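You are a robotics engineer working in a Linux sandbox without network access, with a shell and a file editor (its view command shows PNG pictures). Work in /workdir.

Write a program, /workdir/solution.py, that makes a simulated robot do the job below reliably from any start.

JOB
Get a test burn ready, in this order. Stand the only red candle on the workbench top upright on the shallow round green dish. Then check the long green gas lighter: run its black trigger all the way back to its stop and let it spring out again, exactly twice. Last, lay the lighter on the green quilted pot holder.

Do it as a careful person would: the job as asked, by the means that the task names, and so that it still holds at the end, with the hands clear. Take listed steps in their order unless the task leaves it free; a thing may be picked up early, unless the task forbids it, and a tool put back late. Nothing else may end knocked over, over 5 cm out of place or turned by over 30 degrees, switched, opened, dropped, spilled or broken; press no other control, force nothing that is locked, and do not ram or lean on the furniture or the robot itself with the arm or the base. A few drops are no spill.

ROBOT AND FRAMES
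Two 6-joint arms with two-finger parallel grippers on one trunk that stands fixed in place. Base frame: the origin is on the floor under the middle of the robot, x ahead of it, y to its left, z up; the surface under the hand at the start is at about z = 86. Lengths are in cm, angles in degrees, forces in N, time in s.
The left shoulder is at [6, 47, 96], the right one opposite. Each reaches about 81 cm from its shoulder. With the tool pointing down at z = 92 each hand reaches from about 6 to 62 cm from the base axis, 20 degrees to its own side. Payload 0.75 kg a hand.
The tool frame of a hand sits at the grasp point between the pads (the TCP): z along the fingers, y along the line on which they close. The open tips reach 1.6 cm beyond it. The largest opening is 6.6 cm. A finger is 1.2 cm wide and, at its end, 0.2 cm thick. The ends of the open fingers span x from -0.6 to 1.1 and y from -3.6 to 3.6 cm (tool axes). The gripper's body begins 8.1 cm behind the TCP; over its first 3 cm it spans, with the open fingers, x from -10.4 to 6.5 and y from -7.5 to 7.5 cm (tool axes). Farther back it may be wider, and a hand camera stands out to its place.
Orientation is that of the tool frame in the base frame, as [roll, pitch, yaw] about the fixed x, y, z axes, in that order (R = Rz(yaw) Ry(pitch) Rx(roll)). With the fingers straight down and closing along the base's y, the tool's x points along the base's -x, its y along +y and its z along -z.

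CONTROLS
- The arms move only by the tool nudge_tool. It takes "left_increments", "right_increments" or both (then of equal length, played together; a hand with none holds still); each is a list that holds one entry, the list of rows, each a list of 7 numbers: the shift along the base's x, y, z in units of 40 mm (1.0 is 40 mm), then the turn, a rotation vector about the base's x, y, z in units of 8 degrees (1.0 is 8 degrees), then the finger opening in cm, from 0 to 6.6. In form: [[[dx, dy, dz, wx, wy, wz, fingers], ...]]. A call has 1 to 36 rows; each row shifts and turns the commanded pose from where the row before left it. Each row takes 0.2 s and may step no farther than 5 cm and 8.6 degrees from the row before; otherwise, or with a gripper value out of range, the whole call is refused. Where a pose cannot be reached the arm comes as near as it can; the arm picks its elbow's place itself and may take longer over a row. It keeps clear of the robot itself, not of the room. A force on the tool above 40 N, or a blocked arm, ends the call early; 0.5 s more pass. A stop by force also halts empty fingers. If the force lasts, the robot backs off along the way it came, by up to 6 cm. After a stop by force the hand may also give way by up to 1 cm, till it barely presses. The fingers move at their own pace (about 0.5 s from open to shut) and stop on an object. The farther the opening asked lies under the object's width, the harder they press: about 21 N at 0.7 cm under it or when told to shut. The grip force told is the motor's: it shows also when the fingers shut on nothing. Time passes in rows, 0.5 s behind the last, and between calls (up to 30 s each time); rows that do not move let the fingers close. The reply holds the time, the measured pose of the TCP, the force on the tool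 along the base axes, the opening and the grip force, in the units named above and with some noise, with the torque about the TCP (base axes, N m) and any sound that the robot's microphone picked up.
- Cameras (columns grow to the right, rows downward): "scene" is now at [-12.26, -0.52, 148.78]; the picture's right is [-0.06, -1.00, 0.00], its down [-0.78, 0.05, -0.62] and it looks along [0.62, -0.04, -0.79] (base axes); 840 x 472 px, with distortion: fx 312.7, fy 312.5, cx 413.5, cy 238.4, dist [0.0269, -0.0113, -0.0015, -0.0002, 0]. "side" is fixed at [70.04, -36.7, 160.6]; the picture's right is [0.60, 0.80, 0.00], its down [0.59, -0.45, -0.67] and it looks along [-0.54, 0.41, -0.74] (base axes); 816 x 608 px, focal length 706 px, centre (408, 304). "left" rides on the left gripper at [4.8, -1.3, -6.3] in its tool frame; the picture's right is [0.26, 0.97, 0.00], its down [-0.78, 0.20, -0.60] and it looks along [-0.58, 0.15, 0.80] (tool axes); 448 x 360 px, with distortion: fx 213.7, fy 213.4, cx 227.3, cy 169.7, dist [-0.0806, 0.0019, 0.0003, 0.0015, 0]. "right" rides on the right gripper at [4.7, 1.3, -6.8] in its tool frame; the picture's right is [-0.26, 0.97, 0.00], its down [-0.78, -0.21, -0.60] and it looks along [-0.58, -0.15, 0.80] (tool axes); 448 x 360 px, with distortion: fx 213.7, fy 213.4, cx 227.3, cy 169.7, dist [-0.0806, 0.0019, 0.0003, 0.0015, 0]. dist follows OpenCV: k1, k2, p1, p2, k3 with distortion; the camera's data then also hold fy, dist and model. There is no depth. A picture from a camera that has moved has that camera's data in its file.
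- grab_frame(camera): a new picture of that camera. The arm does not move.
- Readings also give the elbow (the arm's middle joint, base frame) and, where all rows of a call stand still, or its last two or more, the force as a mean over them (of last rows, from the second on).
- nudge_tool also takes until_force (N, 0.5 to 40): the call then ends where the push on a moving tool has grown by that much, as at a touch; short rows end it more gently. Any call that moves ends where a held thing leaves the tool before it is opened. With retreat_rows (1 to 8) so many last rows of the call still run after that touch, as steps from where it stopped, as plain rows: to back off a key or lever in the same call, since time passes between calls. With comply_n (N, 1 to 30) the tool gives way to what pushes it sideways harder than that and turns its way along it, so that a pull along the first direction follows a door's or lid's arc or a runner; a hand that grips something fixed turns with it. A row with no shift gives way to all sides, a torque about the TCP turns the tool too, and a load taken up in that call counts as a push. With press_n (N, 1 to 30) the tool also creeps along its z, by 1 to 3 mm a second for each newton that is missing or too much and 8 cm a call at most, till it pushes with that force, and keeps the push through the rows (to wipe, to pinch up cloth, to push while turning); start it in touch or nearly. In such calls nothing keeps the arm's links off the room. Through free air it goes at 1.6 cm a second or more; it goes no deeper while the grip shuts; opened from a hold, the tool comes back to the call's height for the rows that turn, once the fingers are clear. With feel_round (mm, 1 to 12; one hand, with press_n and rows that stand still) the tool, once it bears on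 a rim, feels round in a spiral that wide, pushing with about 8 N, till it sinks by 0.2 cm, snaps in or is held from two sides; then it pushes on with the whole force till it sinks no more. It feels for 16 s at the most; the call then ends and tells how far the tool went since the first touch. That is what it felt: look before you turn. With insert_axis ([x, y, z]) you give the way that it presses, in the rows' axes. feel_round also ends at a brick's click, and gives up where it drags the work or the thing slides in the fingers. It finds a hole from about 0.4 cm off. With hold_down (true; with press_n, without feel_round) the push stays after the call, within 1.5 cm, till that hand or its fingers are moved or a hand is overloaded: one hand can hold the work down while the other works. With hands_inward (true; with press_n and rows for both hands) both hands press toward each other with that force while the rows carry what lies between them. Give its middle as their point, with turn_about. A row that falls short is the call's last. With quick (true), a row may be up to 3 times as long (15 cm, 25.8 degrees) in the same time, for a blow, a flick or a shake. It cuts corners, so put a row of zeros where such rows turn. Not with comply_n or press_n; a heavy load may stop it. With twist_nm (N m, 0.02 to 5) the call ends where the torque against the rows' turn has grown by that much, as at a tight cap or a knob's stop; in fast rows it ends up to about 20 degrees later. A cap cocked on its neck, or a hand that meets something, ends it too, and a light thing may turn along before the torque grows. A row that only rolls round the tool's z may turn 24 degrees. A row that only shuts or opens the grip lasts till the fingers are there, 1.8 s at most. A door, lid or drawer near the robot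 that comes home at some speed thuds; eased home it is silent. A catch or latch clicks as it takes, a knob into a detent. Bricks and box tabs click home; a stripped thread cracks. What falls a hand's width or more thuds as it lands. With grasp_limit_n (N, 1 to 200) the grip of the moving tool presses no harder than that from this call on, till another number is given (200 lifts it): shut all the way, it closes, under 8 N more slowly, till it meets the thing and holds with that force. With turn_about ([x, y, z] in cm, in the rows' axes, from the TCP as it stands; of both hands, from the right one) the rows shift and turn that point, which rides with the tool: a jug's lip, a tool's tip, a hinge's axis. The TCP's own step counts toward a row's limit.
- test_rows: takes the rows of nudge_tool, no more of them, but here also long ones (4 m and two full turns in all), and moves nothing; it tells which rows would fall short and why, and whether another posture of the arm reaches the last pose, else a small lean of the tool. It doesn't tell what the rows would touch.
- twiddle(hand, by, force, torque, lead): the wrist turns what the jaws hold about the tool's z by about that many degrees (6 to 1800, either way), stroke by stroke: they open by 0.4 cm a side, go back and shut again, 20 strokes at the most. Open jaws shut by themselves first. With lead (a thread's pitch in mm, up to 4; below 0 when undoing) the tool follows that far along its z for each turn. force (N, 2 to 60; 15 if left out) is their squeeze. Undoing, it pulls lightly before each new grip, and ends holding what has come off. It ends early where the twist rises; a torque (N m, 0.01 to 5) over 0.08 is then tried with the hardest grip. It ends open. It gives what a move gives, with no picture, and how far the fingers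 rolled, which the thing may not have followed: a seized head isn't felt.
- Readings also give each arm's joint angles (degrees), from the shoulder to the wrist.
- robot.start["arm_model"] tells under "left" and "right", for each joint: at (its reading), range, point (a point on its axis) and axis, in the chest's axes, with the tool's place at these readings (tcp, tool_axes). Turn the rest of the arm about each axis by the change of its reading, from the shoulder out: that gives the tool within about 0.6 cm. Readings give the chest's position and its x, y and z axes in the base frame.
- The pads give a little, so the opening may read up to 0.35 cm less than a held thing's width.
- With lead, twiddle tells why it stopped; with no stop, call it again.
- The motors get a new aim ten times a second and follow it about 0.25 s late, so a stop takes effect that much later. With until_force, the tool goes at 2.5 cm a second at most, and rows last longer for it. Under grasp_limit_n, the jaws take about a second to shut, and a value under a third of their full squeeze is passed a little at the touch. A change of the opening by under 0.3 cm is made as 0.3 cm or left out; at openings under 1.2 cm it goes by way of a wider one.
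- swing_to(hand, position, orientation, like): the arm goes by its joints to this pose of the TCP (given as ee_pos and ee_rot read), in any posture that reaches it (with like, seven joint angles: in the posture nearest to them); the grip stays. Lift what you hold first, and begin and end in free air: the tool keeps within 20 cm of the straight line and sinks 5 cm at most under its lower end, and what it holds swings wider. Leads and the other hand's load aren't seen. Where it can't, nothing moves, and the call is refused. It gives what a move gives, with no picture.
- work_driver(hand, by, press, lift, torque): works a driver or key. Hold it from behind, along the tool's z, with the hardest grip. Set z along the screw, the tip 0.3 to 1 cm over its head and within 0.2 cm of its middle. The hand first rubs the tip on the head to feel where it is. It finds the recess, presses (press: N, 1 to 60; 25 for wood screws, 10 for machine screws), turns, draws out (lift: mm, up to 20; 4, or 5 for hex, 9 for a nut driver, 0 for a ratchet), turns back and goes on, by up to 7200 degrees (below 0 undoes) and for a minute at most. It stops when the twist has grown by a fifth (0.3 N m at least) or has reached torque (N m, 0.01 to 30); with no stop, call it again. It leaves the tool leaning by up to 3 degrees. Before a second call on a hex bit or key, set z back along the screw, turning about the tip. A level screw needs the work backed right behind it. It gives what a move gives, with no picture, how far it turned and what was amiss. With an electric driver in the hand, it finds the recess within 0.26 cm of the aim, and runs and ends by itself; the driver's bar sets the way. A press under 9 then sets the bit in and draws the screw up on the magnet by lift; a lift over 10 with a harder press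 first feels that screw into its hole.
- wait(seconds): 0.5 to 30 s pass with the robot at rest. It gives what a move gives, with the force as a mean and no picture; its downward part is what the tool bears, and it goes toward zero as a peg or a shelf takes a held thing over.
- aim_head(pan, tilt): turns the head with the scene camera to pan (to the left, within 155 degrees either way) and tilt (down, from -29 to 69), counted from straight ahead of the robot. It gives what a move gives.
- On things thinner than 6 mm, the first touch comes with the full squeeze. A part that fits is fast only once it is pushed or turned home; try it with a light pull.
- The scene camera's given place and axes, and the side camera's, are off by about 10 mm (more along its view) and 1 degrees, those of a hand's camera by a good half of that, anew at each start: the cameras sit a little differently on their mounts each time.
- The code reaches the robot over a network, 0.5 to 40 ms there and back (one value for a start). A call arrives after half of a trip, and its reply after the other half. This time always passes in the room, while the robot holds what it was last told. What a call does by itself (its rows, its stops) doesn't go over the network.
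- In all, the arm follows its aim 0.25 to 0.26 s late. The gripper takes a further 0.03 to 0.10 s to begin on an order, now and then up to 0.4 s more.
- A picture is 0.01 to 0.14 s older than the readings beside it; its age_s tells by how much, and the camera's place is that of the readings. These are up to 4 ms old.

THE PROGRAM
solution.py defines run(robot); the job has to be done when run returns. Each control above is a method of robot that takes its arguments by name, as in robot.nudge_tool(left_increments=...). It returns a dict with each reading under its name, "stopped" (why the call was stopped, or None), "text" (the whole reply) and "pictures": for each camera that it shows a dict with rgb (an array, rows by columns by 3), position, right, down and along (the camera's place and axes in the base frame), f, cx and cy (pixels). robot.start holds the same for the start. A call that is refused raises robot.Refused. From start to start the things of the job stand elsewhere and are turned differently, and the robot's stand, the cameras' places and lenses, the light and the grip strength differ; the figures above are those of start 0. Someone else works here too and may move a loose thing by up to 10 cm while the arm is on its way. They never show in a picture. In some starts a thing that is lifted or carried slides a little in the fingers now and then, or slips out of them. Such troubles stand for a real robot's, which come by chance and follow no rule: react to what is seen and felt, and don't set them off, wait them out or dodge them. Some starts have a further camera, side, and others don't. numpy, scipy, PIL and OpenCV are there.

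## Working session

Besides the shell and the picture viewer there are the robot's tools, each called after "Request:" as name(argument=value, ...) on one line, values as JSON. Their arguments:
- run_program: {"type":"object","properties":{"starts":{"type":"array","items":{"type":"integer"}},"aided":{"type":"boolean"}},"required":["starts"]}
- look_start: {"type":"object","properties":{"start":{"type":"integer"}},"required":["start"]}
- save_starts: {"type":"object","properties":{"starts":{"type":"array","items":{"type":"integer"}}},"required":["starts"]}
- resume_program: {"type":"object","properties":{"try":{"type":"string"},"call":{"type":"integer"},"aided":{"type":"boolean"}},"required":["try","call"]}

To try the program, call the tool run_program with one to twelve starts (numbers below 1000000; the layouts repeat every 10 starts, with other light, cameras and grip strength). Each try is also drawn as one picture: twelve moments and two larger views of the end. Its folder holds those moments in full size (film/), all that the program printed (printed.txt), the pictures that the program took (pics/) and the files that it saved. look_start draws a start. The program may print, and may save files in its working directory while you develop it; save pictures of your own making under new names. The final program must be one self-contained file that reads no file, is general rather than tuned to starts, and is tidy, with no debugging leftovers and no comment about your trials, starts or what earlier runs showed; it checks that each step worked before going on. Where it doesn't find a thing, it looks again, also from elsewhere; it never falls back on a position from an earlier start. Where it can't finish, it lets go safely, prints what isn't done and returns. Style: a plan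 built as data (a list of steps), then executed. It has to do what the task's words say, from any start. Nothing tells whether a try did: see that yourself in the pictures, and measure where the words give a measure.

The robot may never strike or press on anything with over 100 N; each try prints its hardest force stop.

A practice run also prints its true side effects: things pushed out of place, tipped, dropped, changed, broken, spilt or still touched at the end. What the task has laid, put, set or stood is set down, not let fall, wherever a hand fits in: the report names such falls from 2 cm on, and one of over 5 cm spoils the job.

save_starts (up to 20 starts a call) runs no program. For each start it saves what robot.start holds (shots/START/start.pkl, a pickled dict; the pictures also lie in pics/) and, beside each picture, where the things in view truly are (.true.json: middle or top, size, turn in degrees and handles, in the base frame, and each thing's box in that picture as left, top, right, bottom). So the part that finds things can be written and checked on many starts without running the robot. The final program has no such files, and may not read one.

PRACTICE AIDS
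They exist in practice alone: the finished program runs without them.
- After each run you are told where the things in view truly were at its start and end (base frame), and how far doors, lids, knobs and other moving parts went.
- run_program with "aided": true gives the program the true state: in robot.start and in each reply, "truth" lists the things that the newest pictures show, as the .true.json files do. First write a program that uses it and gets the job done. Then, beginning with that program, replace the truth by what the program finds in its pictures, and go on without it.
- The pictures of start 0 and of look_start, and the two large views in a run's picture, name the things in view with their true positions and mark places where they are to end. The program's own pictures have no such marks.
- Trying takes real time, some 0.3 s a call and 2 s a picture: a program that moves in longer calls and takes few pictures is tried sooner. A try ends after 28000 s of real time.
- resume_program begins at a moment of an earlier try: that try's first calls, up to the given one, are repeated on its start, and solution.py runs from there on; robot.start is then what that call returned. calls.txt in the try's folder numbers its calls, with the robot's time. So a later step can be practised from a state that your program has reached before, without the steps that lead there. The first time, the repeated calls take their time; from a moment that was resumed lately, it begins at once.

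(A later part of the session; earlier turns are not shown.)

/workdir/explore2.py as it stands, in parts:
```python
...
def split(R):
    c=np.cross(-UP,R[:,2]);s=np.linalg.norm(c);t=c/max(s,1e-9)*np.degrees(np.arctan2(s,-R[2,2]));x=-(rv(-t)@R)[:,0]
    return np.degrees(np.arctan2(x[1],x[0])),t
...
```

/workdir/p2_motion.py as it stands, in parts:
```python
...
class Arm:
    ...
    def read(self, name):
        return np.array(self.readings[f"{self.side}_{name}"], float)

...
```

```bash
cd /workdir && sed -n 780,1100p solution.py; for d in runs/024_*; do echo "== $d"; cat $d/printed.txt; done
```

```text
def footprint(thing, sighting):
    """Points along a thing's long axis."""
    stations = np.linspace(-5, 15, 9) if thing is Lighter else np.linspace(-2, 2, 3)
    return sighting.position + np.outer(stations, sighting.axes[:, thing.long_axis])


def gaps(points, others):
    """How far each point lies from the nearest of the others, seen from above."""
    return np.linalg.norm(points[:, None, :2] - others[:, :2], axis=2).min(1)


def plan_press(arms, lighter):
    """The easiest pose in which the fingers can shut above the trigger."""
    spot = lighter.axes[:, 0] * TRIGGER_TOP[0] + (TRIGGER_TOP[2] + 1.9) * UP
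    grips = []
    for arm in arms:
        for half_turn, lean in grid([0, 180], range(0, 46, 3)):
            axes = orient(angle_of(-lighter.axes[:, 0]) + half_turn, lean, arm.bearing(lighter.position + spot))
            hold = FINGERTIP - spot @ axes
            cost = half_turn / 60 + (lean / 12) ** 2 + arm.strain(lighter.position - axes @ hold, axes, 50)
            grips.append(Grip(cost, arm, axes, hold, np.eye(3)))
    return cheapest(grips)


# ---------------------------------------------------------------- the work

HEAD_VIEWS = ((5, 52), (-20, 56), (30, 56), (5, 38))
LOOKOUTS = ((42, -18), (24, -26), (24, -5), (24, 12), (24, 34), (42, 18))
PRESS_FORCES = (4, 8, 12, 15, 18, 21, 24, 27, 30)
STOP_PER_CLICK = 1.55  # the trigger's spring pushes back this much harder at its stop than at its click


class Worker:
    """The robot's skills, and the checks of their results."""

    def __init__(self, robot):
        self.robot = robot
        self.readings = dict(robot.start)
        self.arms = [Arm(robot, self.readings, side) for side in ("left", "right")]
        self.head = None
        self.lighter = None
        self.strokes, self.short_strokes = 0, 0

    # Looking

    def park(self, but=None):
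        for arm in self.arms:
            if arm is not but:
                arm.park()

    def head_picture(self, view=HEAD_VIEWS[0]):
        if view != self.head:
            self.readings.update(self.robot.aim_head(pan=view[0], tilt=view[1]))
            self.head = view
        return Picture(self.robot.grab_frame(camera="scene")["pictures"]["scene"])

    def views(self):
        """Pictures of the bench from one place after another."""
        self.park()
        for view in HEAD_VIEWS:
            yield self.head_picture(view)
        for place in LOOKOUTS:
            arm = min(self.arms, key=lambda arm: norm(arm.shoulder[:2] - place))
            self.park(but=arm)
            arm.move(np.array([*place, TRAVEL_Z + 5]), orient(0), pace=3, within=3)
            yield arm.picture()

    def locate(self, find, name):
        for picture in self.views():
            sighting = find(picture)
            if sighting:
                return sighting
        raise Trouble(f"the {name} is nowhere to be seen")

    def taken_places(self, thing, support):
        """Points on the bench that a thing must not be put down on."""
        other = Lighter if thing is Candle else Candle
        sighting = other.find(next(self.views()))
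        rim = support.position + np.vstack([ring(radius, 0, 12) for radius in (2, 6)])
        return np.vstack([rim, footprint(other, sighting)]) if sighting else rim

    def close_in(self, thing, sighting, plan, standoffs):
        """Go up to a thing look by look; plan anew whenever it is not as it was last seen."""
        for _ in range(6):
            grip = plan(sighting)
            if grip.cost == np.inf:
                raise Trouble(f"the {thing.name} is out of reach")
            arm, back = grip.arm, np.array([-0.2, 0, 1])
            self.park(but=arm)
            hover = sighting.position - grip.axes @ (grip.hold + standoffs[0] * back)
            if norm(hover - arm.pose()[0]) > 12 or norm(rotvec(grip.axes @ arm.pose()[1].T)) > 20:
                arm.rise()
                arm.move(flat(hover) + max(hover[2], TRAVEL_Z - 2) * UP, grip.axes, pace=3, within=3)
            arm.opening = OPEN
            for standoff in standoffs:
                arm.move(sighting.position, grip.axes, grip.hold + standoff * back, within=0.2 + standoff / 10)
                picture = arm.picture()
                seen = thing.find(picture) if standoff == standoffs[0] else follow(picture, thing, sighting)
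                if seen is None:
                    sighting = self.locate(thing.find, thing.name)
                    break
                was, now = sighting.axes[:, thing.long_axis], seen.axes[:, thing.long_axis]
                moved, sighting = norm(seen.position - sighting.position), seen
                if moved > 1 + 0.45 * standoff or angle_between(was, now) > 15:
                    break
                swivel = rot(UP * np.degrees(np.arcsin(np.cross(was, now)[2])))
                grip = grip._replace(axes=swivel @ grip.axes, turn=grip.turn @ swivel.T)
            else:
                return grip, sighting
        raise Trouble(f"the {thing.name} could not be made out from close by")

    # Moving things

    def put(self, thing):
        """Take a thing to its support, by way of the bench where one grip cannot do it."""
        for _ in range(3):
            support = self.locate(thing.find_support, thing.support)

            def plan(sighting):
                grip = plan_delivery(self.arms, thing, sighting, support)
                if grip.cost < 35:
                    return grip
                taken = self.taken_places(thing, support)
                return cheapest([grip, plan_relay(self.arms, thing, sighting, support, taken)])

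            grip, sighting = self.close_in(thing, self.locate(thing.find, thing.name), plan, (11, 6, 3.2))
            self.pick_up(thing, grip, sighting)
            if grip.offset is not None:
                self.deliver(thing, grip, sighting, support)
                return
            self.put_on_bench(grip, sighting.position + grip.shift, grip.turn)
        raise Trouble(f"no grip takes the {thing.name} to the {thing.support}")

    def pick_up(self, thing, grip, sighting):
        arm = grip.arm
        arm.opening = thing.opening
        arm.move(sighting.position, grip.axes, grip.hold + [-0.5, 0, 2.5], within=0.3)
        arm.move(sighting.position, grip.axes, grip.hold, pace=0.8, within=0.2)
        seen = fit_shape(arm.picture(), thing.shape, sighting.position, sighting.axes)
        if seen.quality < 0.4 or norm(flat(seen.position - sighting.position)) > 1.5:
            raise Trouble(f"the {thing.name} is no longer between the fingers")
        arm.grip(0)
        if not thing.widths[0] < arm.read("opening") < thing.widths[1]:
            arm.grip(thing.opening)
            raise Trouble(f"the fingers did not close on the {thing.name}")
        arm.holding = True
        arm.move(sighting.position + (CARRY_HEIGHT - 0.5) * UP, grip.axes, grip.hold, pace=1, within=0.8)

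    def put_on_bench(self, grip, place, turn):
        grip.arm.carry(place + CARRY_HEIGHT * UP, turn @ grip.axes, grip.hold, within=0.8)
        grip.arm.set_down(grip.arm.point(grip.hold)[2] - place[2], 1.2)
        grip.arm.let_go()

    def deliver(self, thing, grip, origin, glimpse):
        """Carry a thing to where its support was glimpsed, aim with the hand camera and set it down."""
        arm, hold = grip.arm, grip.hold
        axes, in_hand = grip.turn @ grip.axes, grip.axes.T @ origin.axes
        height = resting_height(thing, axes @ in_hand)
        offset = grip.offset + (thing.support_top + height) * UP
        bench = min(origin.position[2] - resting_height(thing, origin.axes), BENCH_Z + 0.8)
        if grip.turn[2, 2] < 0.7:  # tipping the hand over changes the error of its height reading
            bench = BENCH_Z + 1.2
        place = flat(origin.position + grip.shift) + (bench + offset[2]) * UP
        for_a_view = -grip.offset - 2.3 * height * flat(axes[:, 2]) * (axes[2, 0] < 0)
        high, low = (CARRY_HEIGHT - thing.support_top) * UP + for_a_view, 1.6 * UP
        hover = high
        for look in range(8):
            if arm.strain(place + hover - axes @ hold, axes) == np.inf:
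                break
            arm.carry(place + hover, axes, hold, within=0.8 if hover is high else 0.3)
            picture = arm.picture()
            position, now = arm.pose()
            held = fit_shape(picture, thing.shape, arm.point(hold), now @ in_hand, free_tilt=6)
            if held.quality > 0.6 and norm(held.position - arm.point(hold)) < 2.5:
                hold = (held.position - position) @ now
            picture.hide_shape(thing.shape, held)
            support = thing.find_support(picture) or confirm(picture, thing.support_shape, glimpse)
            glimpse = support or thing.find_support(self.head_picture())
            if glimpse is None:
                break
            place = glimpse.position + offset
            miss = norm(flat(place + hover - arm.point(hold)))
            if support and hover is low and miss < 0.6 + 0.1 * look:
                arm.set_down(arm.point(hold)[2] - place[2], 0.6)
                arm.let_go()
                return
            if hover is low and miss > 2.5:
                arm.move(position + high - low, within=0.8)
            hover = low if support and miss <= 2.5 else high
        self.put_on_bench(grip, origin.position, np.eye(3))
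        raise Trouble(f"the {thing.support} could not be reached and made out from above")

    def is_in_place(self, thing):
        """Whether a thing rests on the middle of its support, as seen by a hand above it or the head."""
        def pictures():
            for arm in self.arms:
                if not arm.parked:
                    position, axes = arm.pose()
                    arm.opening = OPEN
                    arm.move(position + axes @ [2, 0, -6] + UP, within=2.5)
                    yield arm.picture()
            yield from self.views()

        for picture in pictures():
            sighting = thing.find(picture)
            if sighting:
                picture.hide_shape(thing.shape, sighting)
                support = thing.find_support(picture)
                if support:
                    return (norm(flat(sighting.position - support.position)) < thing.may_be_off
                            and (thing is Lighter or sighting.axes[2, 2] > 0.7))
        return False

    # The trigger

    def work_trigger(self, count):
        """Make the stroke of this number, unless its click has been heard already."""
        if self.strokes >= count:
            return
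        lighter, self.lighter = self.lighter or self.locate(find_lighter, Lighter.name), None
        grip, lighter = self.close_in(Lighter, lighter, lambda seen: plan_press(self.arms, seen), (9, 4.5, 1.5, 0))
        if lighter.axes[2, 2] < 0.7:
            raise Trouble("the trigger does not face up")
        top = lighter.position + lighter.axes @ TRIGGER_TOP + tip_reach(grip.axes) * UP
        grip.arm.grip(0)
        grip.arm.move(top + 0.7 * UP, local=FINGERTIP, pace=0.4, within=0.2)
        self.stroke(grip.arm, top)
        self.lighter = lighter

    def stroke(self, arm, top):
        """Push ever harder until the trigger has clicked and sinks no more, then lift clear of it."""
        axes = arm.pose()[1]
        force, click_force = 0, None
        for harder in PRESS_FORCES:
            before = arm.point(FINGERTIP)
            shift, turn = arm.give((force - harder) * UP)
            force = harder
            stopped = arm.play([(flat(shift + top - before) / 3, turn / 3)] * 3 + [STILL] * 4,
                               press_n=force, insert_axis=[0, 0, -1])
            tip = arm.point(FINGERTIP)
            if click_force is None and "heard: click" in self.readings["text"]:
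                click_force = force
                self.strokes += 1
            depth, stalled = top[2] - tip[2], before[2] - tip[2] < 0.025
            at_stop = click_force and stalled and force >= STOP_PER_CLICK * click_force
            astray = (stalled and depth > TRIGGER_TRAVEL) or norm(flat(top - tip)) > 0.6 or force > 20
            if at_stop or (astray and not click_force) or depth > TRIGGER_TRAVEL + 0.9 or stopped:
                break
        if click_force and force < STOP_PER_CLICK * click_force:
            self.short_strokes += 1
        if not stopped:
            shift, turn = arm.give(force * UP)
            arm.play([(shift / 4, turn / 4)] * 4 + [(0.8 * UP, np.zeros(3))] * 3)
        arm.move(top + 2.5 * UP, axes, FINGERTIP, pace=0.8, within=1.2)

    def has_stroked(self, count):
        return self.strokes >= count

    # Ending

    def make_safe(self):
        """Set down whatever is still held and take the hands away."""
        for arm in self.arms:
            try:
                if arm.holding:
                    arm.set_down(CARRY_HEIGHT, 1.5)
                arm.let_go()
                arm.park()
            except (Trouble, self.robot.Refused) as trouble:
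                print(f"The {arm.side} hand is not clear: {trouble}")

    def finish(self, things):
        """Take the hands away and put back whatever has left its place."""
        self.park()
        for thing in things:
            if not self.is_in_place(thing):
                self.put(thing)
            self.park()

    def is_finished(self, things):
        finished = all(self.is_in_place(thing) for thing in things)
        self.park()
        return finished


# ---------------------------------------------------------------- the plan

Step = namedtuple("Step", "words action check subject tries")
PLAN = [
    Step("stand the red candle on the dish", Worker.put, Worker.is_in_place, Candle, 6),
    Step("work the trigger the first time", Worker.work_trigger, Worker.has_stroked, 1, 4),
    Step("work the trigger the second time", Worker.work_trigger, Worker.has_stroked, 2, 4),
    Step("lay the lighter on the pot holder", Worker.put, Worker.is_in_place, Lighter, 6),
    Step("leave both in place with the hands clear", Worker.finish, Worker.is_finished, (Candle, Lighter), 2),
]


def carry_out(worker, step):
    """Try a step until its check passes."""
    for _ in range(step.tries):
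        try:
            step.action(worker, step.subject)
            if step.check(worker, step.subject):
                return True
            raise Trouble("the check did not pass")
        except (Trouble, worker.robot.Refused) as trouble:
            print(f"Trying to {step.words}: {trouble}")
            worker.make_safe()
    return False


def run(robot):
    worker = Worker(robot)
    for index, step in enumerate(PLAN):
        if not carry_out(worker, step):
            print("Not done: " + "; ".join(later.words for later in PLAN[index:]))
            return
    if worker.short_strokes:
        print("Not sure: the trigger clicked twice, but its stop was not felt each time.")
    else:
        print("Done.")
== runs/024_start100
Done.
== runs/024_start1099
Done.
== runs/024_start123453
Done.
== runs/024_start211
Done.
== runs/024_start234568
Trying to lay the lighter on the pot holder: it slipped out of the fingers
Done.
== runs/024_start322
Done.
== runs/024_start433
Done.
== runs/024_start544
Done.
== runs/024_start655
Done.
== runs/024_start766
Trying to stand the red candle on the dish: it slipped out of the fingers
Trying to lay the lighter on the pot holder: it slipped out of the fingers
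Done.
== runs/024_start877
Done.
== runs/024_start988
Done.
```

Request:
run_program(starts=[3140,4251,5362,6473,7584,8695,9706,10817,11928,13039,345679,456786])

```text
start 3140: the program ran to its end; ended at 152 s after 140 calls; force stops 0; side effects: none; picture: runs/025_start3140/film.png
truly, at the start (base frame, cm): red candle middle [44.3, 0.7, 89.2], turned 28.0 degrees; candle dish middle [30.1, -22.3, 86.8], turned -102.0 degrees; lighter trigger middle [26.6, 0.3, 88.4], slid to -0.0 (shut 0.0, open 0.5); long gas lighter middle [26.0, 1.9, 87.0], turned 19.0 degrees; pot holder middle [32.0, 31.9, 86.6], turned 73.0 degrees; nail middle [52.7, 15.2, 90.2], turned -90.0 degrees; nail middle [52.7, 20.8, 90.2], turned -90.0 degrees; second mould cavity middle [52.7, 15.2, 87.1], slid to -0.0 (shut 0.0, open 0.0); first mould cavity middle [52.7, 20.8, 87.1], slid to -0.0 (shut 0.0, open 0.0); wicked tealight cup middle [51.5, 8.6, 87.3], turned -90.0 degrees; silicone candle mould middle [55.5, 18.0, 89.4], turned -90.0 degrees; nail middle [58.3, 15.2, 90.2], turned -90.0 degrees; nail middle [58.3, 20.8, 90.2], turned -90.0 degrees; wicked tealight cup middle [51.9, 2.8, 87.3], turned -90.0 degrees; kitchen scale tare button middle [49.1, -25.0, 87.9], slid to -0.0 (shut 0.0, open 0.2); fourth mould cavity middle [58.3, 15.2, 87.1], slid to -0.0 (shut 0.0, open 0.0)
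truly, at the end (base frame, cm): red candle middle [29.7, -22.5, 89.7], turned 28.0 degrees; candle dish middle [30.1, -22.3, 86.8], turned -102.0 degrees; lighter trigger middle [33.2, 32.2, 89.5], slid to -0.0 (shut 0.0, open 0.5); long gas lighter middle [32.3, 33.7, 88.1], turned 33.0 degrees; pot holder middle [32.0, 31.9, 86.6], turned 73.0 degrees; enamel saucepan middle [60.6, 64.5, 90.4], turned 52.0 degrees; tool drawer middle [43.2, 59.7, 73.1], slid to 0.0 (shut 0.0, open 38.0)
truly, parts that move: lighter trigger slides from 0 (shut) to 5 (open) mm: -0 at the start, -0 to 5 on the way, -0 at the end; second mould cavity slides from 0 (shut) to 0 (open) mm: -0 at the start, -0 to -0 on the way, -0 at the end; first mould cavity slides from 0 (shut) to 0 (open) mm: -0 at the start, -0 to -0 on the way, -0 at the end; kitchen scale tare button slides from 0 (shut) to 2 (open) mm: -0 at the start, -0 to -0 on the way, -0 at the end; fourth mould cavity slides from 0 (shut) to 0 (open) mm: -0 at the start, -0 to -0 on the way, -0 at the end; tool drawer slides from 0 (shut) to 380 (open) mm: 0 at the start, 0 to 0 on the way, 0 at the end; packing drawer slides from 0 (shut) to 380 (open) mm: 0 at the start, 0 to 0 on the way, 0 at the end; third mould cavity slides from 0 (shut) to 0 (open) mm: -0 at the start, -0 to -0 on the way, -0 at the end
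Done.

start 4251: the program ran to its end; ended at 157 s after 145 calls; force stops 0; side effects: none; picture: runs/025_start4251/film.png
truly, at the start (base frame, cm): red candle middle [35.8, -24.5, 89.2], turned -10.0 degrees; candle dish middle [24.5, -31.7, 86.8], turned -179.0 degrees; lighter trigger middle [33.2, -2.2, 88.4], slid to -0.0 (shut 0.0, open 0.5); long gas lighter middle [32.8, -3.9, 87.0], turned 167.0 degrees; pot holder middle [33.4, 30.0, 86.6], turned 10.0 degrees; wicked tealight cup middle [44.4, 3.5, 87.3], turned -90.0 degrees; wicked tealight cup middle [44.8, -2.3, 87.3], turned -90.0 degrees; kitchen scale tare button middle [42.0, -30.0, 87.9], slid to -0.0 (shut 0.0, open 0.2); wicked tealight cup middle [50.6, 3.5, 87.3], turned -90.0 degrees; wicked tealight cup middle [51.0, -2.3, 87.3], turned -90.0 degrees; nail middle [52.7, 15.2, 90.2], turned -90.0 degrees; kitchen scale middle [50.9, -25.0, 86.9], turned -93.0 degrees; nail middle [52.7, 20.8, 90.2], turned -90.0 degrees; silicone candle mould middle [55.5, 18.0, 89.4], turned -90.0 degrees; nail middle [58.3, 15.2, 90.2], turned -90.0 degrees; packing drawer middle [43.2, -0.1, 73.1], slid to 0.0 (shut 0.0, open 38.0)
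truly, at the end (base frame, cm): red candle middle [24.2, -32.3, 89.7], turned -10.0 degrees; candle dish middle [24.5, -31.7, 86.8], turned -179.0 degrees; lighter trigger middle [33.3, 28.3, 89.4], slid to -0.0 (shut 0.0, open 0.5); long gas lighter middle [32.4, 26.9, 88.0], turned 147.0 degrees; pot holder middle [33.4, 30.0, 86.6], turned 10.0 degrees; enamel saucepan middle [60.6, 64.5, 90.4], turned 52.0 degrees; tool drawer middle [43.2, 59.7, 73.1], slid to 0.0 (shut 0.0, open 38.0); kitchen scale tare button middle [42.0, -30.0, 87.9], slid to -0.0 (shut 0.0, open 0.2)
truly, parts that move: lighter trigger slides from 0 (shut) to 5 (open) mm: -0 at the start, -0 to 5 on the way, -0 at the end; kitchen scale tare button slides from 0 (shut) to 2 (open) mm: -0 at the start, -0 to -0 on the way, -0 at the end; packing drawer slides from 0 (shut) to 380 (open) mm: 0 at the start, 0 to 0 on the way, 0 at the end; tool drawer slides from 0 (shut) to 380 (open) mm: 0 at the start, 0 to 0 on the way, 0 at the end
Done.

start 5362: the program ran to its end; ended at 136 s after 128 calls; force stops 0; side effects: none; picture: runs/025_start5362/film.png
truly, at the start (base frame, cm): red candle middle [40.7, 1.6, 89.2], turned -141.0 degrees; candle dish middle [33.2, -22.9, 86.8], turned 177.0 degrees; lighter trigger middle [25.1, 18.3, 88.4], slid to -0.0 (shut 0.0, open 0.5); long gas lighter middle [26.1, 16.8, 87.0], turned -147.0 degrees; pot holder middle [31.5, 42.4, 86.6], turned 16.0 degrees; nail middle [52.7, 25.2, 90.2], turned -90.0 degrees; nail middle [52.7, 30.8, 90.2], turned -90.0 degrees; kitchen scale tare button middle [43.8, -20.0, 87.9], slid to -0.0 (shut 0.0, open 0.2); wicked tealight cup middle [46.2, 13.5, 87.3], turned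 -90.0 degrees; silicone candle mould middle [55.5, 28.0, 89.4], turned -90.0 degrees; nail middle [58.3, 25.2, 90.2], turned -90.0 degrees; wicked tealight cup middle [46.6, 7.7, 87.3], turned -90.0 degrees; wicked tealight cup middle [52.4, 13.5, 87.3], turned -90.0 degrees; kitchen scale middle [52.7, -15.0, 86.9], turned -93.0 degrees; wicked tealight cup middle [52.8, 7.7, 87.3], turned -90.0 degrees; packing drawer middle [43.2, 9.9, 73.1], slid to 0.0 (shut 0.0, open 38.0)
truly, at the end (base frame, cm): red candle middle [32.7, -22.9, 89.7], turned -140.0 degrees; candle dish middle [33.2, -22.9, 86.8], turned 177.0 degrees; lighter trigger middle [32.5, 41.4, 89.5], slid to -0.0 (shut 0.0, open 0.5); long gas lighter middle [31.8, 39.9, 88.0], turned 157.0 degrees; pot holder middle [31.5, 42.4, 86.6], turned 16.0 degrees; enamel saucepan middle [60.6, 74.5, 90.4], turned 52.0 degrees; tool drawer middle [43.2, 69.7, 73.1], slid to 0.0 (shut 0.0, open 38.0); nail middle [52.7, 30.8, 90.2], turned -90.0 degrees
truly, parts that move: lighter trigger slides from 0 (shut) to 5 (open) mm: -0 at the start, -0 to 5 on the way, -0 at the end; kitchen scale tare button slides from 0 (shut) to 2 (open) mm: -0 at the start, -0 to -0 on the way, -0 at the end; packing drawer slides from 0 (shut) to 380 (open) mm: 0 at the start, 0 to 0 on the way, 0 at the end; tool drawer slides from 0 (shut) to 380 (open) mm: 0 at the start, 0 to 0 on the way, 0 at the end
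Done.

start 6473: the program ran to its end; ended at 155 s after 142 calls; force stops 0; side effects: none; picture: runs/025_start6473/film.png
truly, at the start (base frame, cm): red candle middle [46.4, 0.1, 89.2], turned 80.0 degrees; candle dish middle [31.6, -19.4, 86.8], turned 133.0 degrees; lighter trigger middle [37.3, -0.8, 88.4], slid to -0.0 (shut 0.0, open 0.5); long gas lighter middle [37.2, 0.9, 87.0], turned 2.0 degrees; pot holder middle [40.4, 42.5, 86.6], turned 29.0 degrees; wicked tealight cup middle [50.3, 13.5, 87.3], turned -90.0 degrees; wicked tealight cup middle [50.7, 7.7, 87.3], turned -90.0 degrees; kitchen scale tare button middle [47.9, -20.1, 87.9], slid to -0.0 (shut 0.0, open 0.2); nail middle [57.7, 25.2, 90.2], turned -90.0 degrees; wicked tealight cup middle [56.5, 13.5, 87.3], turned -90.0 degrees; wicked tealight cup middle [56.9, 7.7, 87.3], turned -90.0 degrees; second mould cavity middle [57.7, 25.2, 87.1], slid to -0.0 (shut 0.0, open 0.0); nail middle [57.7, 30.8, 90.2], turned -90.0 degrees; kitchen scale middle [56.8, -15.0, 86.9], turned -93.0 degrees; silicone candle mould middle [60.5, 28.0, 89.4], turned -90.0 degrees; first mould cavity middle [57.7, 30.8, 87.1], slid to -0.0 (shut 0.0, open 0.0)
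truly, at the end (base frame, cm): red candle middle [31.8, -19.6, 89.7], turned 81.0 degrees; candle dish middle [31.6, -19.4, 86.8], turned 133.0 degrees; lighter trigger middle [41.4, 42.0, 89.5], slid to -0.0 (shut 0.0, open 0.5); long gas lighter middle [41.7, 43.7, 88.1], turned -7.0 degrees; pot holder middle [40.4, 42.5, 86.6], turned 29.0 degrees; enamel saucepan middle [65.6, 74.5, 90.4], turned 52.0 degrees; tool drawer middle [48.3, 69.7, 73.1], slid to 0.0 (shut 0.0, open 38.0)
truly, parts that move: lighter trigger slides from 0 (shut) to 5 (open) mm: -0 at the start, -0 to 5 on the way, -0 at the end; kitchen scale tare button slides from 0 (shut) to 2 (open) mm: -0 at the start, -0 to -0 on the way, -0 at the end; second mould cavity slides from 0 (shut) to 0 (open) mm: -0 at the start, -0 to -0 on the way, -0 at the end; first mould cavity slides from 0 (shut) to 0 (open) mm: -0 at the start, -0 to -0 on the way, -0 at the end; tool drawer slides from 0 (shut) to 380 (open) mm: 0 at the start, 0 to 0 on the way, 0 at the end; packing drawer slides from 0 (shut) to 380 (open) mm: 0 at the start, 0 to 0 on the way, 0 at the end; fourth mould cavity slides from 0 (shut) to 0 (open) mm: -0 at the start, -0 to -0 on the way, -0 at the end
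Done.

start 7584: the program ran to its end; ended at 146 s after 144 calls; force stops 0; side effects: none; picture: runs/025_start7584/film.png
truly, at the start (base frame, cm): red candle middle [46.0, -10.9, 89.2], turned -139.0 degrees; candle dish middle [34.5, -24.4, 86.8], turned -19.0 degrees; lighter trigger middle [43.3, 6.2, 88.4], slid to -0.0 (shut 0.0, open 0.5); long gas lighter middle [41.6, 6.0, 87.0], turned 96.0 degrees; pot holder middle [33.6, 20.7, 86.6], turned -178.0 degrees; nail middle [57.7, 20.2, 90.2], turned -90.0 degrees; wicked tealight cup middle [56.9, -3.3, 87.3], turned -90.0 degrees; wicked tealight cup middle [56.5, 2.5, 87.3], turned -90.0 degrees; silicone candle mould middle [60.5, 23.0, 89.4], turned -90.0 degrees; kitchen scale tare button middle [54.1, -31.1, 87.9], slid to -0.0 (shut 0.0, open 0.2); packing drawer middle [48.2, 4.9, 73.1], slid to 0.0 (shut 0.0, open 38.0); nail middle [63.3, 20.2, 90.2], turned -90.0 degrees; wicked tealight cup middle [63.1, -3.3, 87.3], turned -90.0 degrees; wicked tealight cup middle [62.7, 2.5, 87.3], turned -90.0 degrees; kitchen scale middle [63.0, -26.0, 86.9], turned -93.0 degrees
truly, at the end (base frame, cm): red candle middle [34.3, -24.1, 89.7], turned -141.0 degrees; candle dish middle [34.5, -24.4, 86.8], turned -19.0 degrees; lighter trigger middle [34.2, 21.5, 89.4], slid to -0.0 (shut 0.0, open 0.5); long gas lighter middle [32.8, 20.4, 88.1], turned 130.0 degrees; pot holder middle [33.6, 20.7, 86.6], turned -178.0 degrees; enamel saucepan middle [65.6, 69.5, 90.4], turned 52.0 degrees; tool drawer middle [48.2, 64.7, 73.1], slid to 0.0 (shut 0.0, open 38.0); kitchen scale tare button middle [54.1, -31.1, 87.9], slid to -0.0 (shut 0.0, open 0.2)
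truly, parts that move: lighter trigger slides from 0 (shut) to 5 (open) mm: -0 at the start, -0 to 5 on the way, -0 at the end; kitchen scale tare button slides from 0 (shut) to 2 (open) mm: -0 at the start, -0 to -0 on the way, -0 at the end; packing drawer slides from 0 (shut) to 380 (open) mm: 0 at the start, 0 to 0 on the way, 0 at the end; tool drawer slides from 0 (shut) to 380 (open) mm: 0 at the start, 0 to 0 on the way, 0 at the end
Done.

start 8695: the program ran to its end; ended at 147 s after 143 calls; force stops 0; side effects: none; picture: runs/025_start8695/film.png
truly, at the start (base frame, cm): red candle middle [55.2, -7.0, 89.2], turned 96.0 degrees; candle dish middle [39.8, -18.0, 86.8], turned -97.0 degrees; lighter trigger middle [40.3, 11.4, 88.4], slid to -0.0 (shut 0.0, open 0.5); long gas lighter middle [41.5, 10.2, 87.0], turned -135.0 degrees; pot holder middle [42.5, 39.2, 86.6], turned -67.0 degrees; wicked tealight cup middle [55.5, 8.5, 87.3], turned -90.0 degrees; nail middle [62.7, 20.2, 90.2], turned -90.0 degrees; nail middle [62.7, 25.8, 90.2], turned -90.0 degrees; wicked tealight cup middle [55.9, 2.7, 87.3], turned -90.0 degrees; silicone candle mould middle [65.5, 23.0, 89.4], turned -90.0 degrees; wicked tealight cup middle [61.7, 8.5, 87.3], turned -90.0 degrees; nail middle [68.3, 20.2, 90.2], turned -90.0 degrees; nail middle [68.3, 25.8, 90.2], turned -90.0 degrees; wicked tealight cup middle [62.1, 2.7, 87.3], turned -90.0 degrees; packing drawer middle [53.2, 4.9, 73.1], slid to 0.0 (shut 0.0, open 38.0)
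truly, at the end (base frame, cm): red candle middle [39.5, -17.7, 89.7], turned 98.0 degrees; candle dish middle [39.8, -18.0, 86.8], turned -97.0 degrees; lighter trigger middle [41.1, 39.2, 89.4], slid to -0.0 (shut 0.0, open 0.5); long gas lighter middle [40.8, 37.5, 88.1], turned 169.0 degrees; pot holder middle [42.5, 39.2, 86.6], turned -68.0 degrees; tool drawer middle [53.2, 64.7, 73.1], slid to 0.0 (shut 0.0, open 38.0); enamel saucepan middle [70.6, 69.5, 90.4], turned 52.0 degrees
truly, parts that move: lighter trigger slides from 0 (shut) to 5 (open) mm: -0 at the start, -0 to 5 on the way, -0 at the end; packing drawer slides from 0 (shut) to 380 (open) mm: 0 at the start, 0 to 0 on the way, 0 at the end; tool drawer slides from 0 (shut) to 380 (open) mm: 0 at the start, 0 to 0 on the way, 0 at the end; kitchen scale tare button slides from 0 (shut) to 2 (open) mm: -0 at the start, -0 to -0 on the way, -0 at the end
Done.

start 9706: the program ran to its end; ended at 160 s after 149 calls; force stops 0; side effects: none; picture: runs/025_start9706/film.png
truly, at the start (base frame, cm): red candle middle [51.6, -20.7, 89.2], turned -87.0 degrees; candle dish middle [40.5, -13.6, 86.8], turned -83.0 degrees; lighter trigger middle [31.2, 3.6, 88.4], slid to -0.0 (shut 0.0, open 0.5); long gas lighter middle [30.3, 5.1, 87.0], turned 31.0 degrees; pot holder middle [39.7, 28.0, 86.6], turned 147.0 degrees; kitchen scale tare button middle [58.6, -30.0, 87.9], slid to -0.0 (shut 0.0, open 0.2); nail middle [57.7, 15.2, 90.2], turned -90.0 degrees; nail middle [57.7, 20.8, 90.2], turned -90.0 degrees; wicked tealight cup middle [61.4, -2.3, 87.3], turned -90.0 degrees; silicone candle mould middle [60.5, 18.0, 89.4], turned -90.0 degrees; wicked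 tealight cup middle [61.0, 3.5, 87.3], turned -90.0 degrees; packing drawer middle [48.2, -0.1, 73.1], slid to 0.0 (shut 0.0, open 38.0); kitchen scale middle [67.5, -25.0, 86.9], turned -93.0 degrees; nail middle [63.3, 15.2, 90.2], turned -90.0 degrees; nail middle [63.3, 20.8, 90.2], turned -90.0 degrees; wicked tealight cup middle [67.6, -2.3, 87.3], turned -90.0 degrees
truly, at the end (base frame, cm): red candle middle [40.8, -13.2, 89.7], turned -87.0 degrees; candle dish middle [40.5, -13.6, 86.8], turned -83.0 degrees; lighter trigger middle [40.3, 28.7, 89.5], slid to -0.0 (shut 0.0, open 0.5); long gas lighter middle [39.9, 30.4, 88.1], turned 10.0 degrees; pot holder middle [39.7, 28.0, 86.6], turned 147.0 degrees; enamel saucepan middle [65.6, 64.5, 90.4], turned 52.0 degrees; tool drawer middle [48.2, 59.7, 73.1], slid to 0.0 (shut 0.0, open 38.0)
truly, parts that move: lighter trigger slides from 0 (shut) to 5 (open) mm: -0 at the start, -0 to 5 on the way, -0 at the end; kitchen scale tare button slides from 0 (shut) to 2 (open) mm: -0 at the start, -0 to -0 on the way, -0 at the end; packing drawer slides from 0 (shut) to 380 (open) mm: 0 at the start, 0 to 0 on the way, 0 at the end; tool drawer slides from 0 (shut) to 380 (open) mm: 0 at the start, 0 to 0 on the way, 0 at the end
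Done.

start 10817: the program ran to its end; ended at 154 s after 143 calls; force stops 0; side effects: none; picture: runs/025_start10817/film.png
truly, at the start (base frame, cm): red candle middle [48.3, -2.6, 89.2], turned 32.0 degrees; candle dish middle [34.7, -17.4, 86.8], turned -122.0 degrees; lighter trigger middle [32.7, 2.1, 88.4], slid to -0.0 (shut 0.0, open 0.5); long gas lighter middle [32.2, 3.7, 87.0], turned 18.0 degrees; pot holder middle [44.2, 42.4, 86.6], turned -3.0 degrees; nail middle [57.7, 25.2, 90.2], turned -90.0 degrees; wicked tealight cup middle [56.5, 10.5, 87.3], turned -90.0 degrees; nail middle [57.7, 30.8, 90.2], turned -90.0 degrees; second mould cavity middle [57.7, 25.2, 87.1], slid to -0.0 (shut 0.0, open 0.0); kitchen scale tare button middle [54.1, -23.0, 87.9], slid to -0.0 (shut 0.0, open 0.2); first mould cavity middle [57.7, 30.8, 87.1], slid to -0.0 (shut 0.0, open 0.0); wicked tealight cup middle [56.9, 4.7, 87.3], turned -90.0 degrees; silicone candle mould middle [60.5, 28.0, 89.4], turned -90.0 degrees; nail middle [63.3, 25.2, 90.2], turned -90.0 degrees; nail middle [63.3, 30.8, 90.2], turned -90.0 degrees; wicked tealight cup middle [62.7, 10.5, 87.3], turned -90.0 degrees
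truly, at the end (base frame, cm): red candle middle [34.5, -17.3, 89.7], turned 30.0 degrees; candle dish middle [34.7, -17.4, 86.8], turned -122.0 degrees; lighter trigger middle [44.0, 41.1, 89.5], slid to -0.0 (shut 0.0, open 0.5); long gas lighter middle [42.9, 42.4, 88.1], turned 41.0 degrees; pot holder middle [44.2, 42.4, 86.6], turned -3.0 degrees; enamel saucepan middle [65.6, 74.5, 90.4], turned 52.0 degrees; tool drawer middle [48.2, 69.7, 73.1], slid to 0.0 (shut 0.0, open 38.0)
truly, parts that move: lighter trigger slides from 0 (shut) to 5 (open) mm: -0 at the start, -0 to 5 on the way, -0 at the end; second mould cavity slides from 0 (shut) to 0 (open) mm: -0 at the start, -0 to -0 on the way, -0 at the end; kitchen scale tare button slides from 0 (shut) to 2 (open) mm: -0 at the start, -0 to -0 on the way, -0 at the end; first mould cavity slides from 0 (shut) to 0 (open) mm: -0 at the start, -0 to -0 on the way, -0 at the end; tool drawer slides from 0 (shut) to 380 (open) mm: 0 at the start, 0 to 0 on the way, 0 at the end; packing drawer slides from 0 (shut) to 380 (open) mm: 0 at the start, 0 to 0 on the way, 0 at the end; fourth mould cavity slides from 0 (shut) to 0 (open) mm: -0 at the start, -0 to -0 on the way, -0 at the end; third mould cavity slides from 0 (shut) to 0 (open) mm: -0 at the start, -0 to -0 on the way, -0 at the end
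Done.

start 11928: the program ran to its end; ended at 180 s after 165 calls; force stops 0; side effects: none; picture: runs/025_start11928/film.png
truly, at the start (base frame, cm): red candle middle [42.0, 9.7, 89.2], turned 126.0 degrees; candle dish middle [25.8, -15.7, 86.8], turned 128.0 degrees; lighter trigger middle [29.0, 5.4, 88.4], slid to -0.0 (shut 0.0, open 0.5); long gas lighter middle [28.1, 6.9, 87.0], turned 31.0 degrees; pot holder middle [32.3, 43.0, 86.6], turned 13.0 degrees; nail middle [52.7, 25.8, 90.2], turned -90.0 degrees; nail middle [52.7, 20.2, 90.2], turned -90.0 degrees; first mould cavity middle [52.7, 25.8, 87.1], slid to -0.0 (shut 0.0, open 0.0); silicone candle mould middle [55.5, 23.0, 89.4], turned -90.0 degrees; second mould cavity middle [52.7, 20.2, 87.1], slid to -0.0 (shut 0.0, open 0.0); kitchen scale tare button middle [49.1, -21.3, 87.9], slid to -0.0 (shut 0.0, open 0.2); wicked tealight cup middle [51.9, 6.5, 87.3], turned -90.0 degrees; wicked tealight cup middle [51.5, 12.3, 87.3], turned -90.0 degrees; wicked tealight cup middle [57.7, 12.3, 87.3], turned -90.0 degrees; kitchen scale middle [58.0, -16.2, 86.9], turned -93.0 degrees; wicked tealight cup middle [58.1, 6.5, 87.3], turned -90.0 degrees
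truly, at the end (base frame, cm): red candle middle [25.5, -15.5, 89.7], turned 112.0 degrees; candle dish middle [25.8, -15.7, 86.8], turned 128.0 degrees; lighter trigger middle [32.2, 41.0, 89.5], slid to -0.0 (shut 0.0, open 0.5); long gas lighter middle [30.8, 42.0, 88.1], turned 54.0 degrees; pot holder middle [32.3, 43.0, 86.6], turned 13.0 degrees; enamel saucepan middle [60.6, 69.5, 90.4], turned 52.0 degrees; tool drawer middle [43.2, 64.7, 73.1], slid to 0.0 (shut 0.0, open 38.0)
truly, parts that move: lighter trigger slides from 0 (shut) to 5 (open) mm: -0 at the start, -0 to 5 on the way, -0 at the end; first mould cavity slides from 0 (shut) to 0 (open) mm: -0 at the start, -0 to -0 on the way, -0 at the end; second mould cavity slides from 0 (shut) to 0 (open) mm: -0 at the start, -0 to -0 on the way, -0 at the end; kitchen scale tare button slides from 0 (shut) to 2 (open) mm: -0 at the start, -0 to -0 on the way, -0 at the end; tool drawer slides from 0 (shut) to 380 (open) mm: 0 at the start, 0 to 0 on the way, 0 at the end; packing drawer slides from 0 (shut) to 380 (open) mm: 0 at the start, 0 to 0 on the way, 0 at the end
Done.

start 13039: the program ran to its end; ended at 174 s after 160 calls; force stops 0; side effects: none; picture: runs/025_start13039/film.png
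truly, at the start (base frame, cm): red candle middle [46.7, 9.1, 89.2], turned 27.0 degrees; candle dish middle [36.9, -13.8, 86.8], turned 168.0 degrees; lighter trigger middle [33.5, 7.6, 88.4], slid to -0.0 (shut 0.0, open 0.5); long gas lighter middle [34.5, 6.2, 87.0], turned -145.0 degrees; pot holder middle [42.5, 31.6, 86.6], turned 170.0 degrees; silicone candle mould middle [60.5, 28.0, 89.4], turned -90.0 degrees; wicked tealight cup middle [59.9, 13.5, 87.3], turned -90.0 degrees; kitchen scale tare button middle [57.5, -20.1, 87.9], slid to -0.0 (shut 0.0, open 0.2); wicked tealight cup middle [60.3, 7.7, 87.3], turned -90.0 degrees; packing drawer middle [48.2, 9.9, 73.1], slid to 0.0 (shut 0.0, open 38.0); wicked tealight cup middle [66.1, 13.5, 87.3], turned -90.0 degrees; wicked tealight cup middle [66.5, 7.7, 87.3], turned -90.0 degrees; kitchen scale middle [66.4, -15.0, 86.9], turned -93.0 degrees
truly, at the end (base frame, cm): red candle middle [36.3, -13.7, 89.7], turned 43.0 degrees; candle dish middle [36.9, -13.8, 86.8], turned 168.0 degrees; lighter trigger middle [43.1, 32.8, 89.5], slid to -0.0 (shut 0.0, open 0.5); long gas lighter middle [43.7, 31.2, 88.1], turned -159.0 degrees; pot holder middle [42.5, 31.6, 86.6], turned 170.0 degrees; enamel saucepan middle [65.6, 74.5, 90.4], turned 52.0 degrees; tool drawer middle [48.3, 69.7, 73.1], slid to 0.0 (shut 0.0, open 38.0)
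truly, parts that move: lighter trigger slides from 0 (shut) to 5 (open) mm: -0 at the start, -0 to 5 on the way, -0 at the end; kitchen scale tare button slides from 0 (shut) to 2 (open) mm: -0 at the start, -0 to -0 on the way, -0 at the end; packing drawer slides from 0 (shut) to 380 (open) mm: 0 at the start, 0 to 0 on the way, 0 at the end; tool drawer slides from 0 (shut) to 380 (open) mm: 0 at the start, 0 to 0 on the way, 0 at the end
Done.

start 345679: the program ran to its end; ended at 152 s after 140 calls; force stops 0; side effects: none; picture: runs/025_start345679/film.png
truly, at the start (base frame, cm): red candle middle [46.7, 9.1, 89.2], turned 27.0 degrees; candle dish middle [36.9, -13.8, 86.8], turned 168.0 degrees; lighter trigger middle [33.5, 7.6, 88.4], slid to -0.0 (shut 0.0, open 0.5); long gas lighter middle [34.5, 6.2, 87.0], turned -145.0 degrees; pot holder middle [42.5, 31.6, 86.6], turned 170.0 degrees; nail middle [57.7, 25.2, 90.2], turned -90.0 degrees; nail middle [57.7, 30.8, 90.2], turned -90.0 degrees; second mould cavity middle [57.7, 25.2, 87.1], slid to -0.0 (shut 0.0, open 0.0); silicone candle mould middle [60.5, 28.0, 89.4], turned -90.0 degrees; wicked tealight cup middle [59.9, 13.5, 87.3], turned -90.0 degrees; kitchen scale tare button middle [57.5, -20.0, 87.9], slid to -0.0 (shut 0.0, open 0.2); wicked tealight cup middle [60.3, 7.7, 87.3], turned -90.0 degrees; wicked tealight cup middle [66.1, 13.5, 87.3], turned -90.0 degrees; packing drawer middle [48.2, 9.9, 73.1], slid to 0.0 (shut 0.0, open 38.0); wicked tealight cup middle [66.5, 7.7, 87.3], turned -90.0 degrees; kitchen scale middle [66.4, -15.0, 86.9], turned -93.0 degrees
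truly, at the end (base frame, cm): red candle middle [36.4, -13.7, 89.7], turned 43.0 degrees; candle dish middle [36.9, -13.8, 86.8], turned 168.0 degrees; lighter trigger middle [42.7, 32.8, 89.5], slid to -0.0 (shut 0.0, open 0.5); long gas lighter middle [43.3, 31.1, 88.1], turned -160.0 degrees; pot holder middle [42.5, 31.6, 86.6], turned 170.0 degrees; enamel saucepan middle [65.6, 74.5, 90.4], turned 52.0 degrees; tool drawer middle [48.2, 69.7, 73.1], slid to 0.0 (shut 0.0, open 38.0)
truly, parts that move: lighter trigger slides from 0 (shut) to 5 (open) mm: -0 at the start, -0 to 5 on the way, -0 at the end; second mould cavity slides from 0 (shut) to 0 (open) mm: -0 at the start, -0 to -0 on the way, -0 at the end; kitchen scale tare button slides from 0 (shut) to 2 (open) mm: -0 at the start, -0 to -0 on the way, -0 at the end; packing drawer slides from 0 (shut) to 380 (open) mm: 0 at the start, 0 to 0 on the way, 0 at the end; tool drawer slides from 0 (shut) to 380 (open) mm: 0 at the start, 0 to 0 on the way, 0 at the end
Done.

start 456786: the program ran to its end; ended at 164 s after 153 calls; force stops 0; side effects: none; picture: runs/025_start456786/film.png
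truly, at the start (base frame, cm): red candle middle [51.6, -20.7, 89.2], turned -88.0 degrees; candle dish middle [40.5, -13.6, 86.8], turned -83.0 degrees; lighter trigger middle [31.2, 3.6, 88.4], slid to -0.0 (shut 0.0, open 0.5); long gas lighter middle [30.3, 5.0, 87.0], turned 31.0 degrees; pot holder middle [39.7, 28.0, 86.6], turned 147.0 degrees; nail middle [57.7, 15.2, 90.2], turned -90.0 degrees; nail middle [57.7, 20.8, 90.2], turned -90.0 degrees; silicone candle mould middle [60.5, 18.0, 89.4], turned -90.0 degrees; nail middle [63.3, 15.2, 90.2], turned -90.0 degrees; wicked tealight cup middle [61.0, 3.5, 87.3], turned -90.0 degrees; nail middle [63.3, 20.8, 90.2], turned -90.0 degrees; wicked tealight cup middle [61.4, -2.3, 87.3], turned -90.0 degrees; packing drawer middle [48.2, -0.1, 73.1], slid to 0.0 (shut 0.0, open 38.0)
truly, at the end (base frame, cm): red candle middle [41.0, -13.2, 89.7], turned -87.0 degrees; candle dish middle [40.5, -13.6, 86.8], turned -83.0 degrees; lighter trigger middle [40.0, 28.7, 89.5], slid to -0.0 (shut 0.0, open 0.5); long gas lighter middle [39.7, 30.4, 88.1], turned 8.0 degrees; pot holder middle [39.7, 28.0, 86.6], turned 147.0 degrees; enamel saucepan middle [65.6, 64.5, 90.4], turned 52.0 degrees; tool drawer middle [48.2, 59.7, 73.1], slid to 0.0 (shut 0.0, open 38.0)
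truly, parts that move: lighter trigger slides from 0 (shut) to 5 (open) mm: -0 at the start, -0 to 5 on the way, -0 at the end; packing drawer slides from 0 (shut) to 380 (open) mm: 0 at the start, 0 to 0 on the way, 0 at the end; tool drawer slides from 0 (shut) to 380 (open) mm: 0 at the start, 0 to 0 on the way, 0 at the end; kitchen scale tare button slides from 0 (shut) to 2 (open) mm: -0 at the start, -0 to -0 on the way, -0 at the end
Done.
```

```bash
cd /workdir && grep -n -i "press_n" runs/025_start3140/calls.txt | cut -c1-260 | head -20; echo; grep -c -i click runs/025_start3140/calls.txt; md5sum solution.py runs/025_start3140/solution.py
```

```text
0
49e629d55188cd2c039f1546879b1a42  solution.py
49e629d55188cd2c039f1546879b1a42  runs/025_start3140/solution.py
```

View /workdir/runs/025_start6473/film.png

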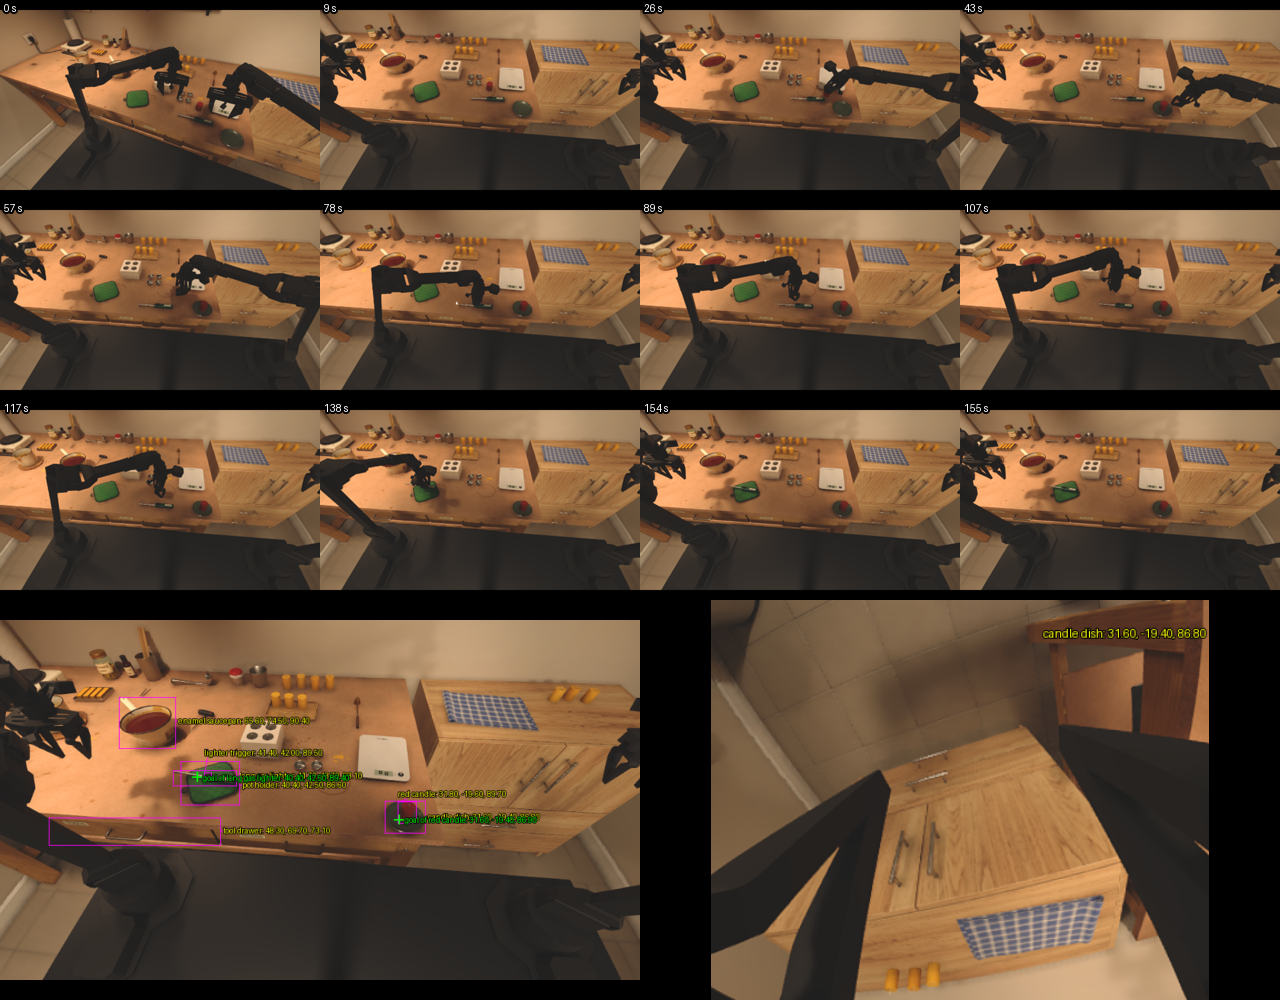

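```bash
cd /workdir && sed -n 55,100p runs/025_start3140/calls.txt | cut -c1-200
```

```text
55 56.6 s nudge_tool
56 56.6 s grab_frame
57 57.8 s nudge_tool
58 58.7 s nudge_tool
59 59.4 s nudge_tool
60 61.4 s nudge_tool
61 63.3 s nudge_tool
62 65.2 s nudge_tool
63 67.1 s nudge_tool
64 69.1 s nudge_tool
65 71.0 s nudge_tool
66 72.9 s nudge_tool
67 74.1 s nudge_tool
68 75.2 s nudge_tool
69 76.9 s nudge_tool
70 76.9 s grab_frame
71 78.6 s nudge_tool
72 79.3 s nudge_tool
73 80.0 s nudge_tool
74 80.1 s grab_frame
75 81.2 s nudge_tool
76 82.3 s nudge_tool
77 82.3 s grab_frame
78 83.2 s nudge_tool
79 83.9 s nudge_tool
80 83.9 s grab_frame
81 85.1 s nudge_tool
82 86.0 s nudge_tool
83 86.7 s nudge_tool
84 88.7 s nudge_tool
85 90.6 s nudge_tool
86 92.5 s nudge_tool
87 94.4 s nudge_tool
88 96.4 s nudge_tool
89 98.3 s nudge_tool
90 100.2 s nudge_tool
91 101.3 s nudge_tool
92 102.3 s nudge_tool
93 104.0 s nudge_tool
94 107.9 s nudge_tool
95 108.0 s grab_frame
96 108.2 s grab_frame
97 113.8 s nudge_tool
98 114.7 s nudge_tool
99 114.8 s grab_frame
100 116.6 s nudge_tool
```

```bash
cd /workdir && python3 - <<'E'
import glob,re,itertools
for d in sorted(glob.glob('runs/02[45]_*')):
    rows=[l.split() for l in open(d+'/calls.txt') if re.match(r'\d+ [\d.]+ s',l)]
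    t=[float(r[1]) for r in rows]
    flag=[1.8<b-a<2.15 and r[3]=='nudge_tool' for a,b,r in zip(t,t[1:],rows[1:])]
    series=[n for k,g in itertools.groupby(flag) if k and (n:=len(list(g)))>=4]
    print(d, 'press series:', series, '|', open(d+'/printed.txt').read().strip().splitlines()[-1])
E
```

```text
runs/024_start100 press series: [7, 6] | Done.
runs/024_start1099 press series: [7, 7] | Done.
runs/024_start123453 press series: [8, 7] | Done.
runs/024_start211 press series: [7, 5] | Done.
runs/024_start234568 press series: [8, 7] | Done.
runs/024_start322 press series: [7, 7] | Done.
runs/024_start433 press series: [5, 5] | Done.
runs/024_start544 press series: [7, 7] | Done.
runs/024_start655 press series: [7, 5] | Done.
runs/024_start766 press series: [7, 8] | Done.
runs/024_start877 press series: [6, 5] | Done.
runs/024_start988 press series: [5, 5] | Done.
runs/025_start10817 press series: [5, 5] | Done.
runs/025_start11928 press series: [8, 8] | Done.
runs/025_start13039 press series: [7, 7] | Done.
runs/025_start3140 press series: [7, 7] | Done.
runs/025_start345679 press series: [8, 8] | Done.
runs/025_start4251 press series: [7, 8] | Done.
runs/025_start456786 press series: [8, 8] | Done.
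runs/025_start5362 press series: [5, 7] | Done.
runs/025_start6473 press series: [5, 5] | Done.
runs/025_start7584 press series: [5, 5] | Done.
runs/025_start8695 press series: [7, 7] | Done.
runs/025_start9706 press series: [8, 8] | Done.
```

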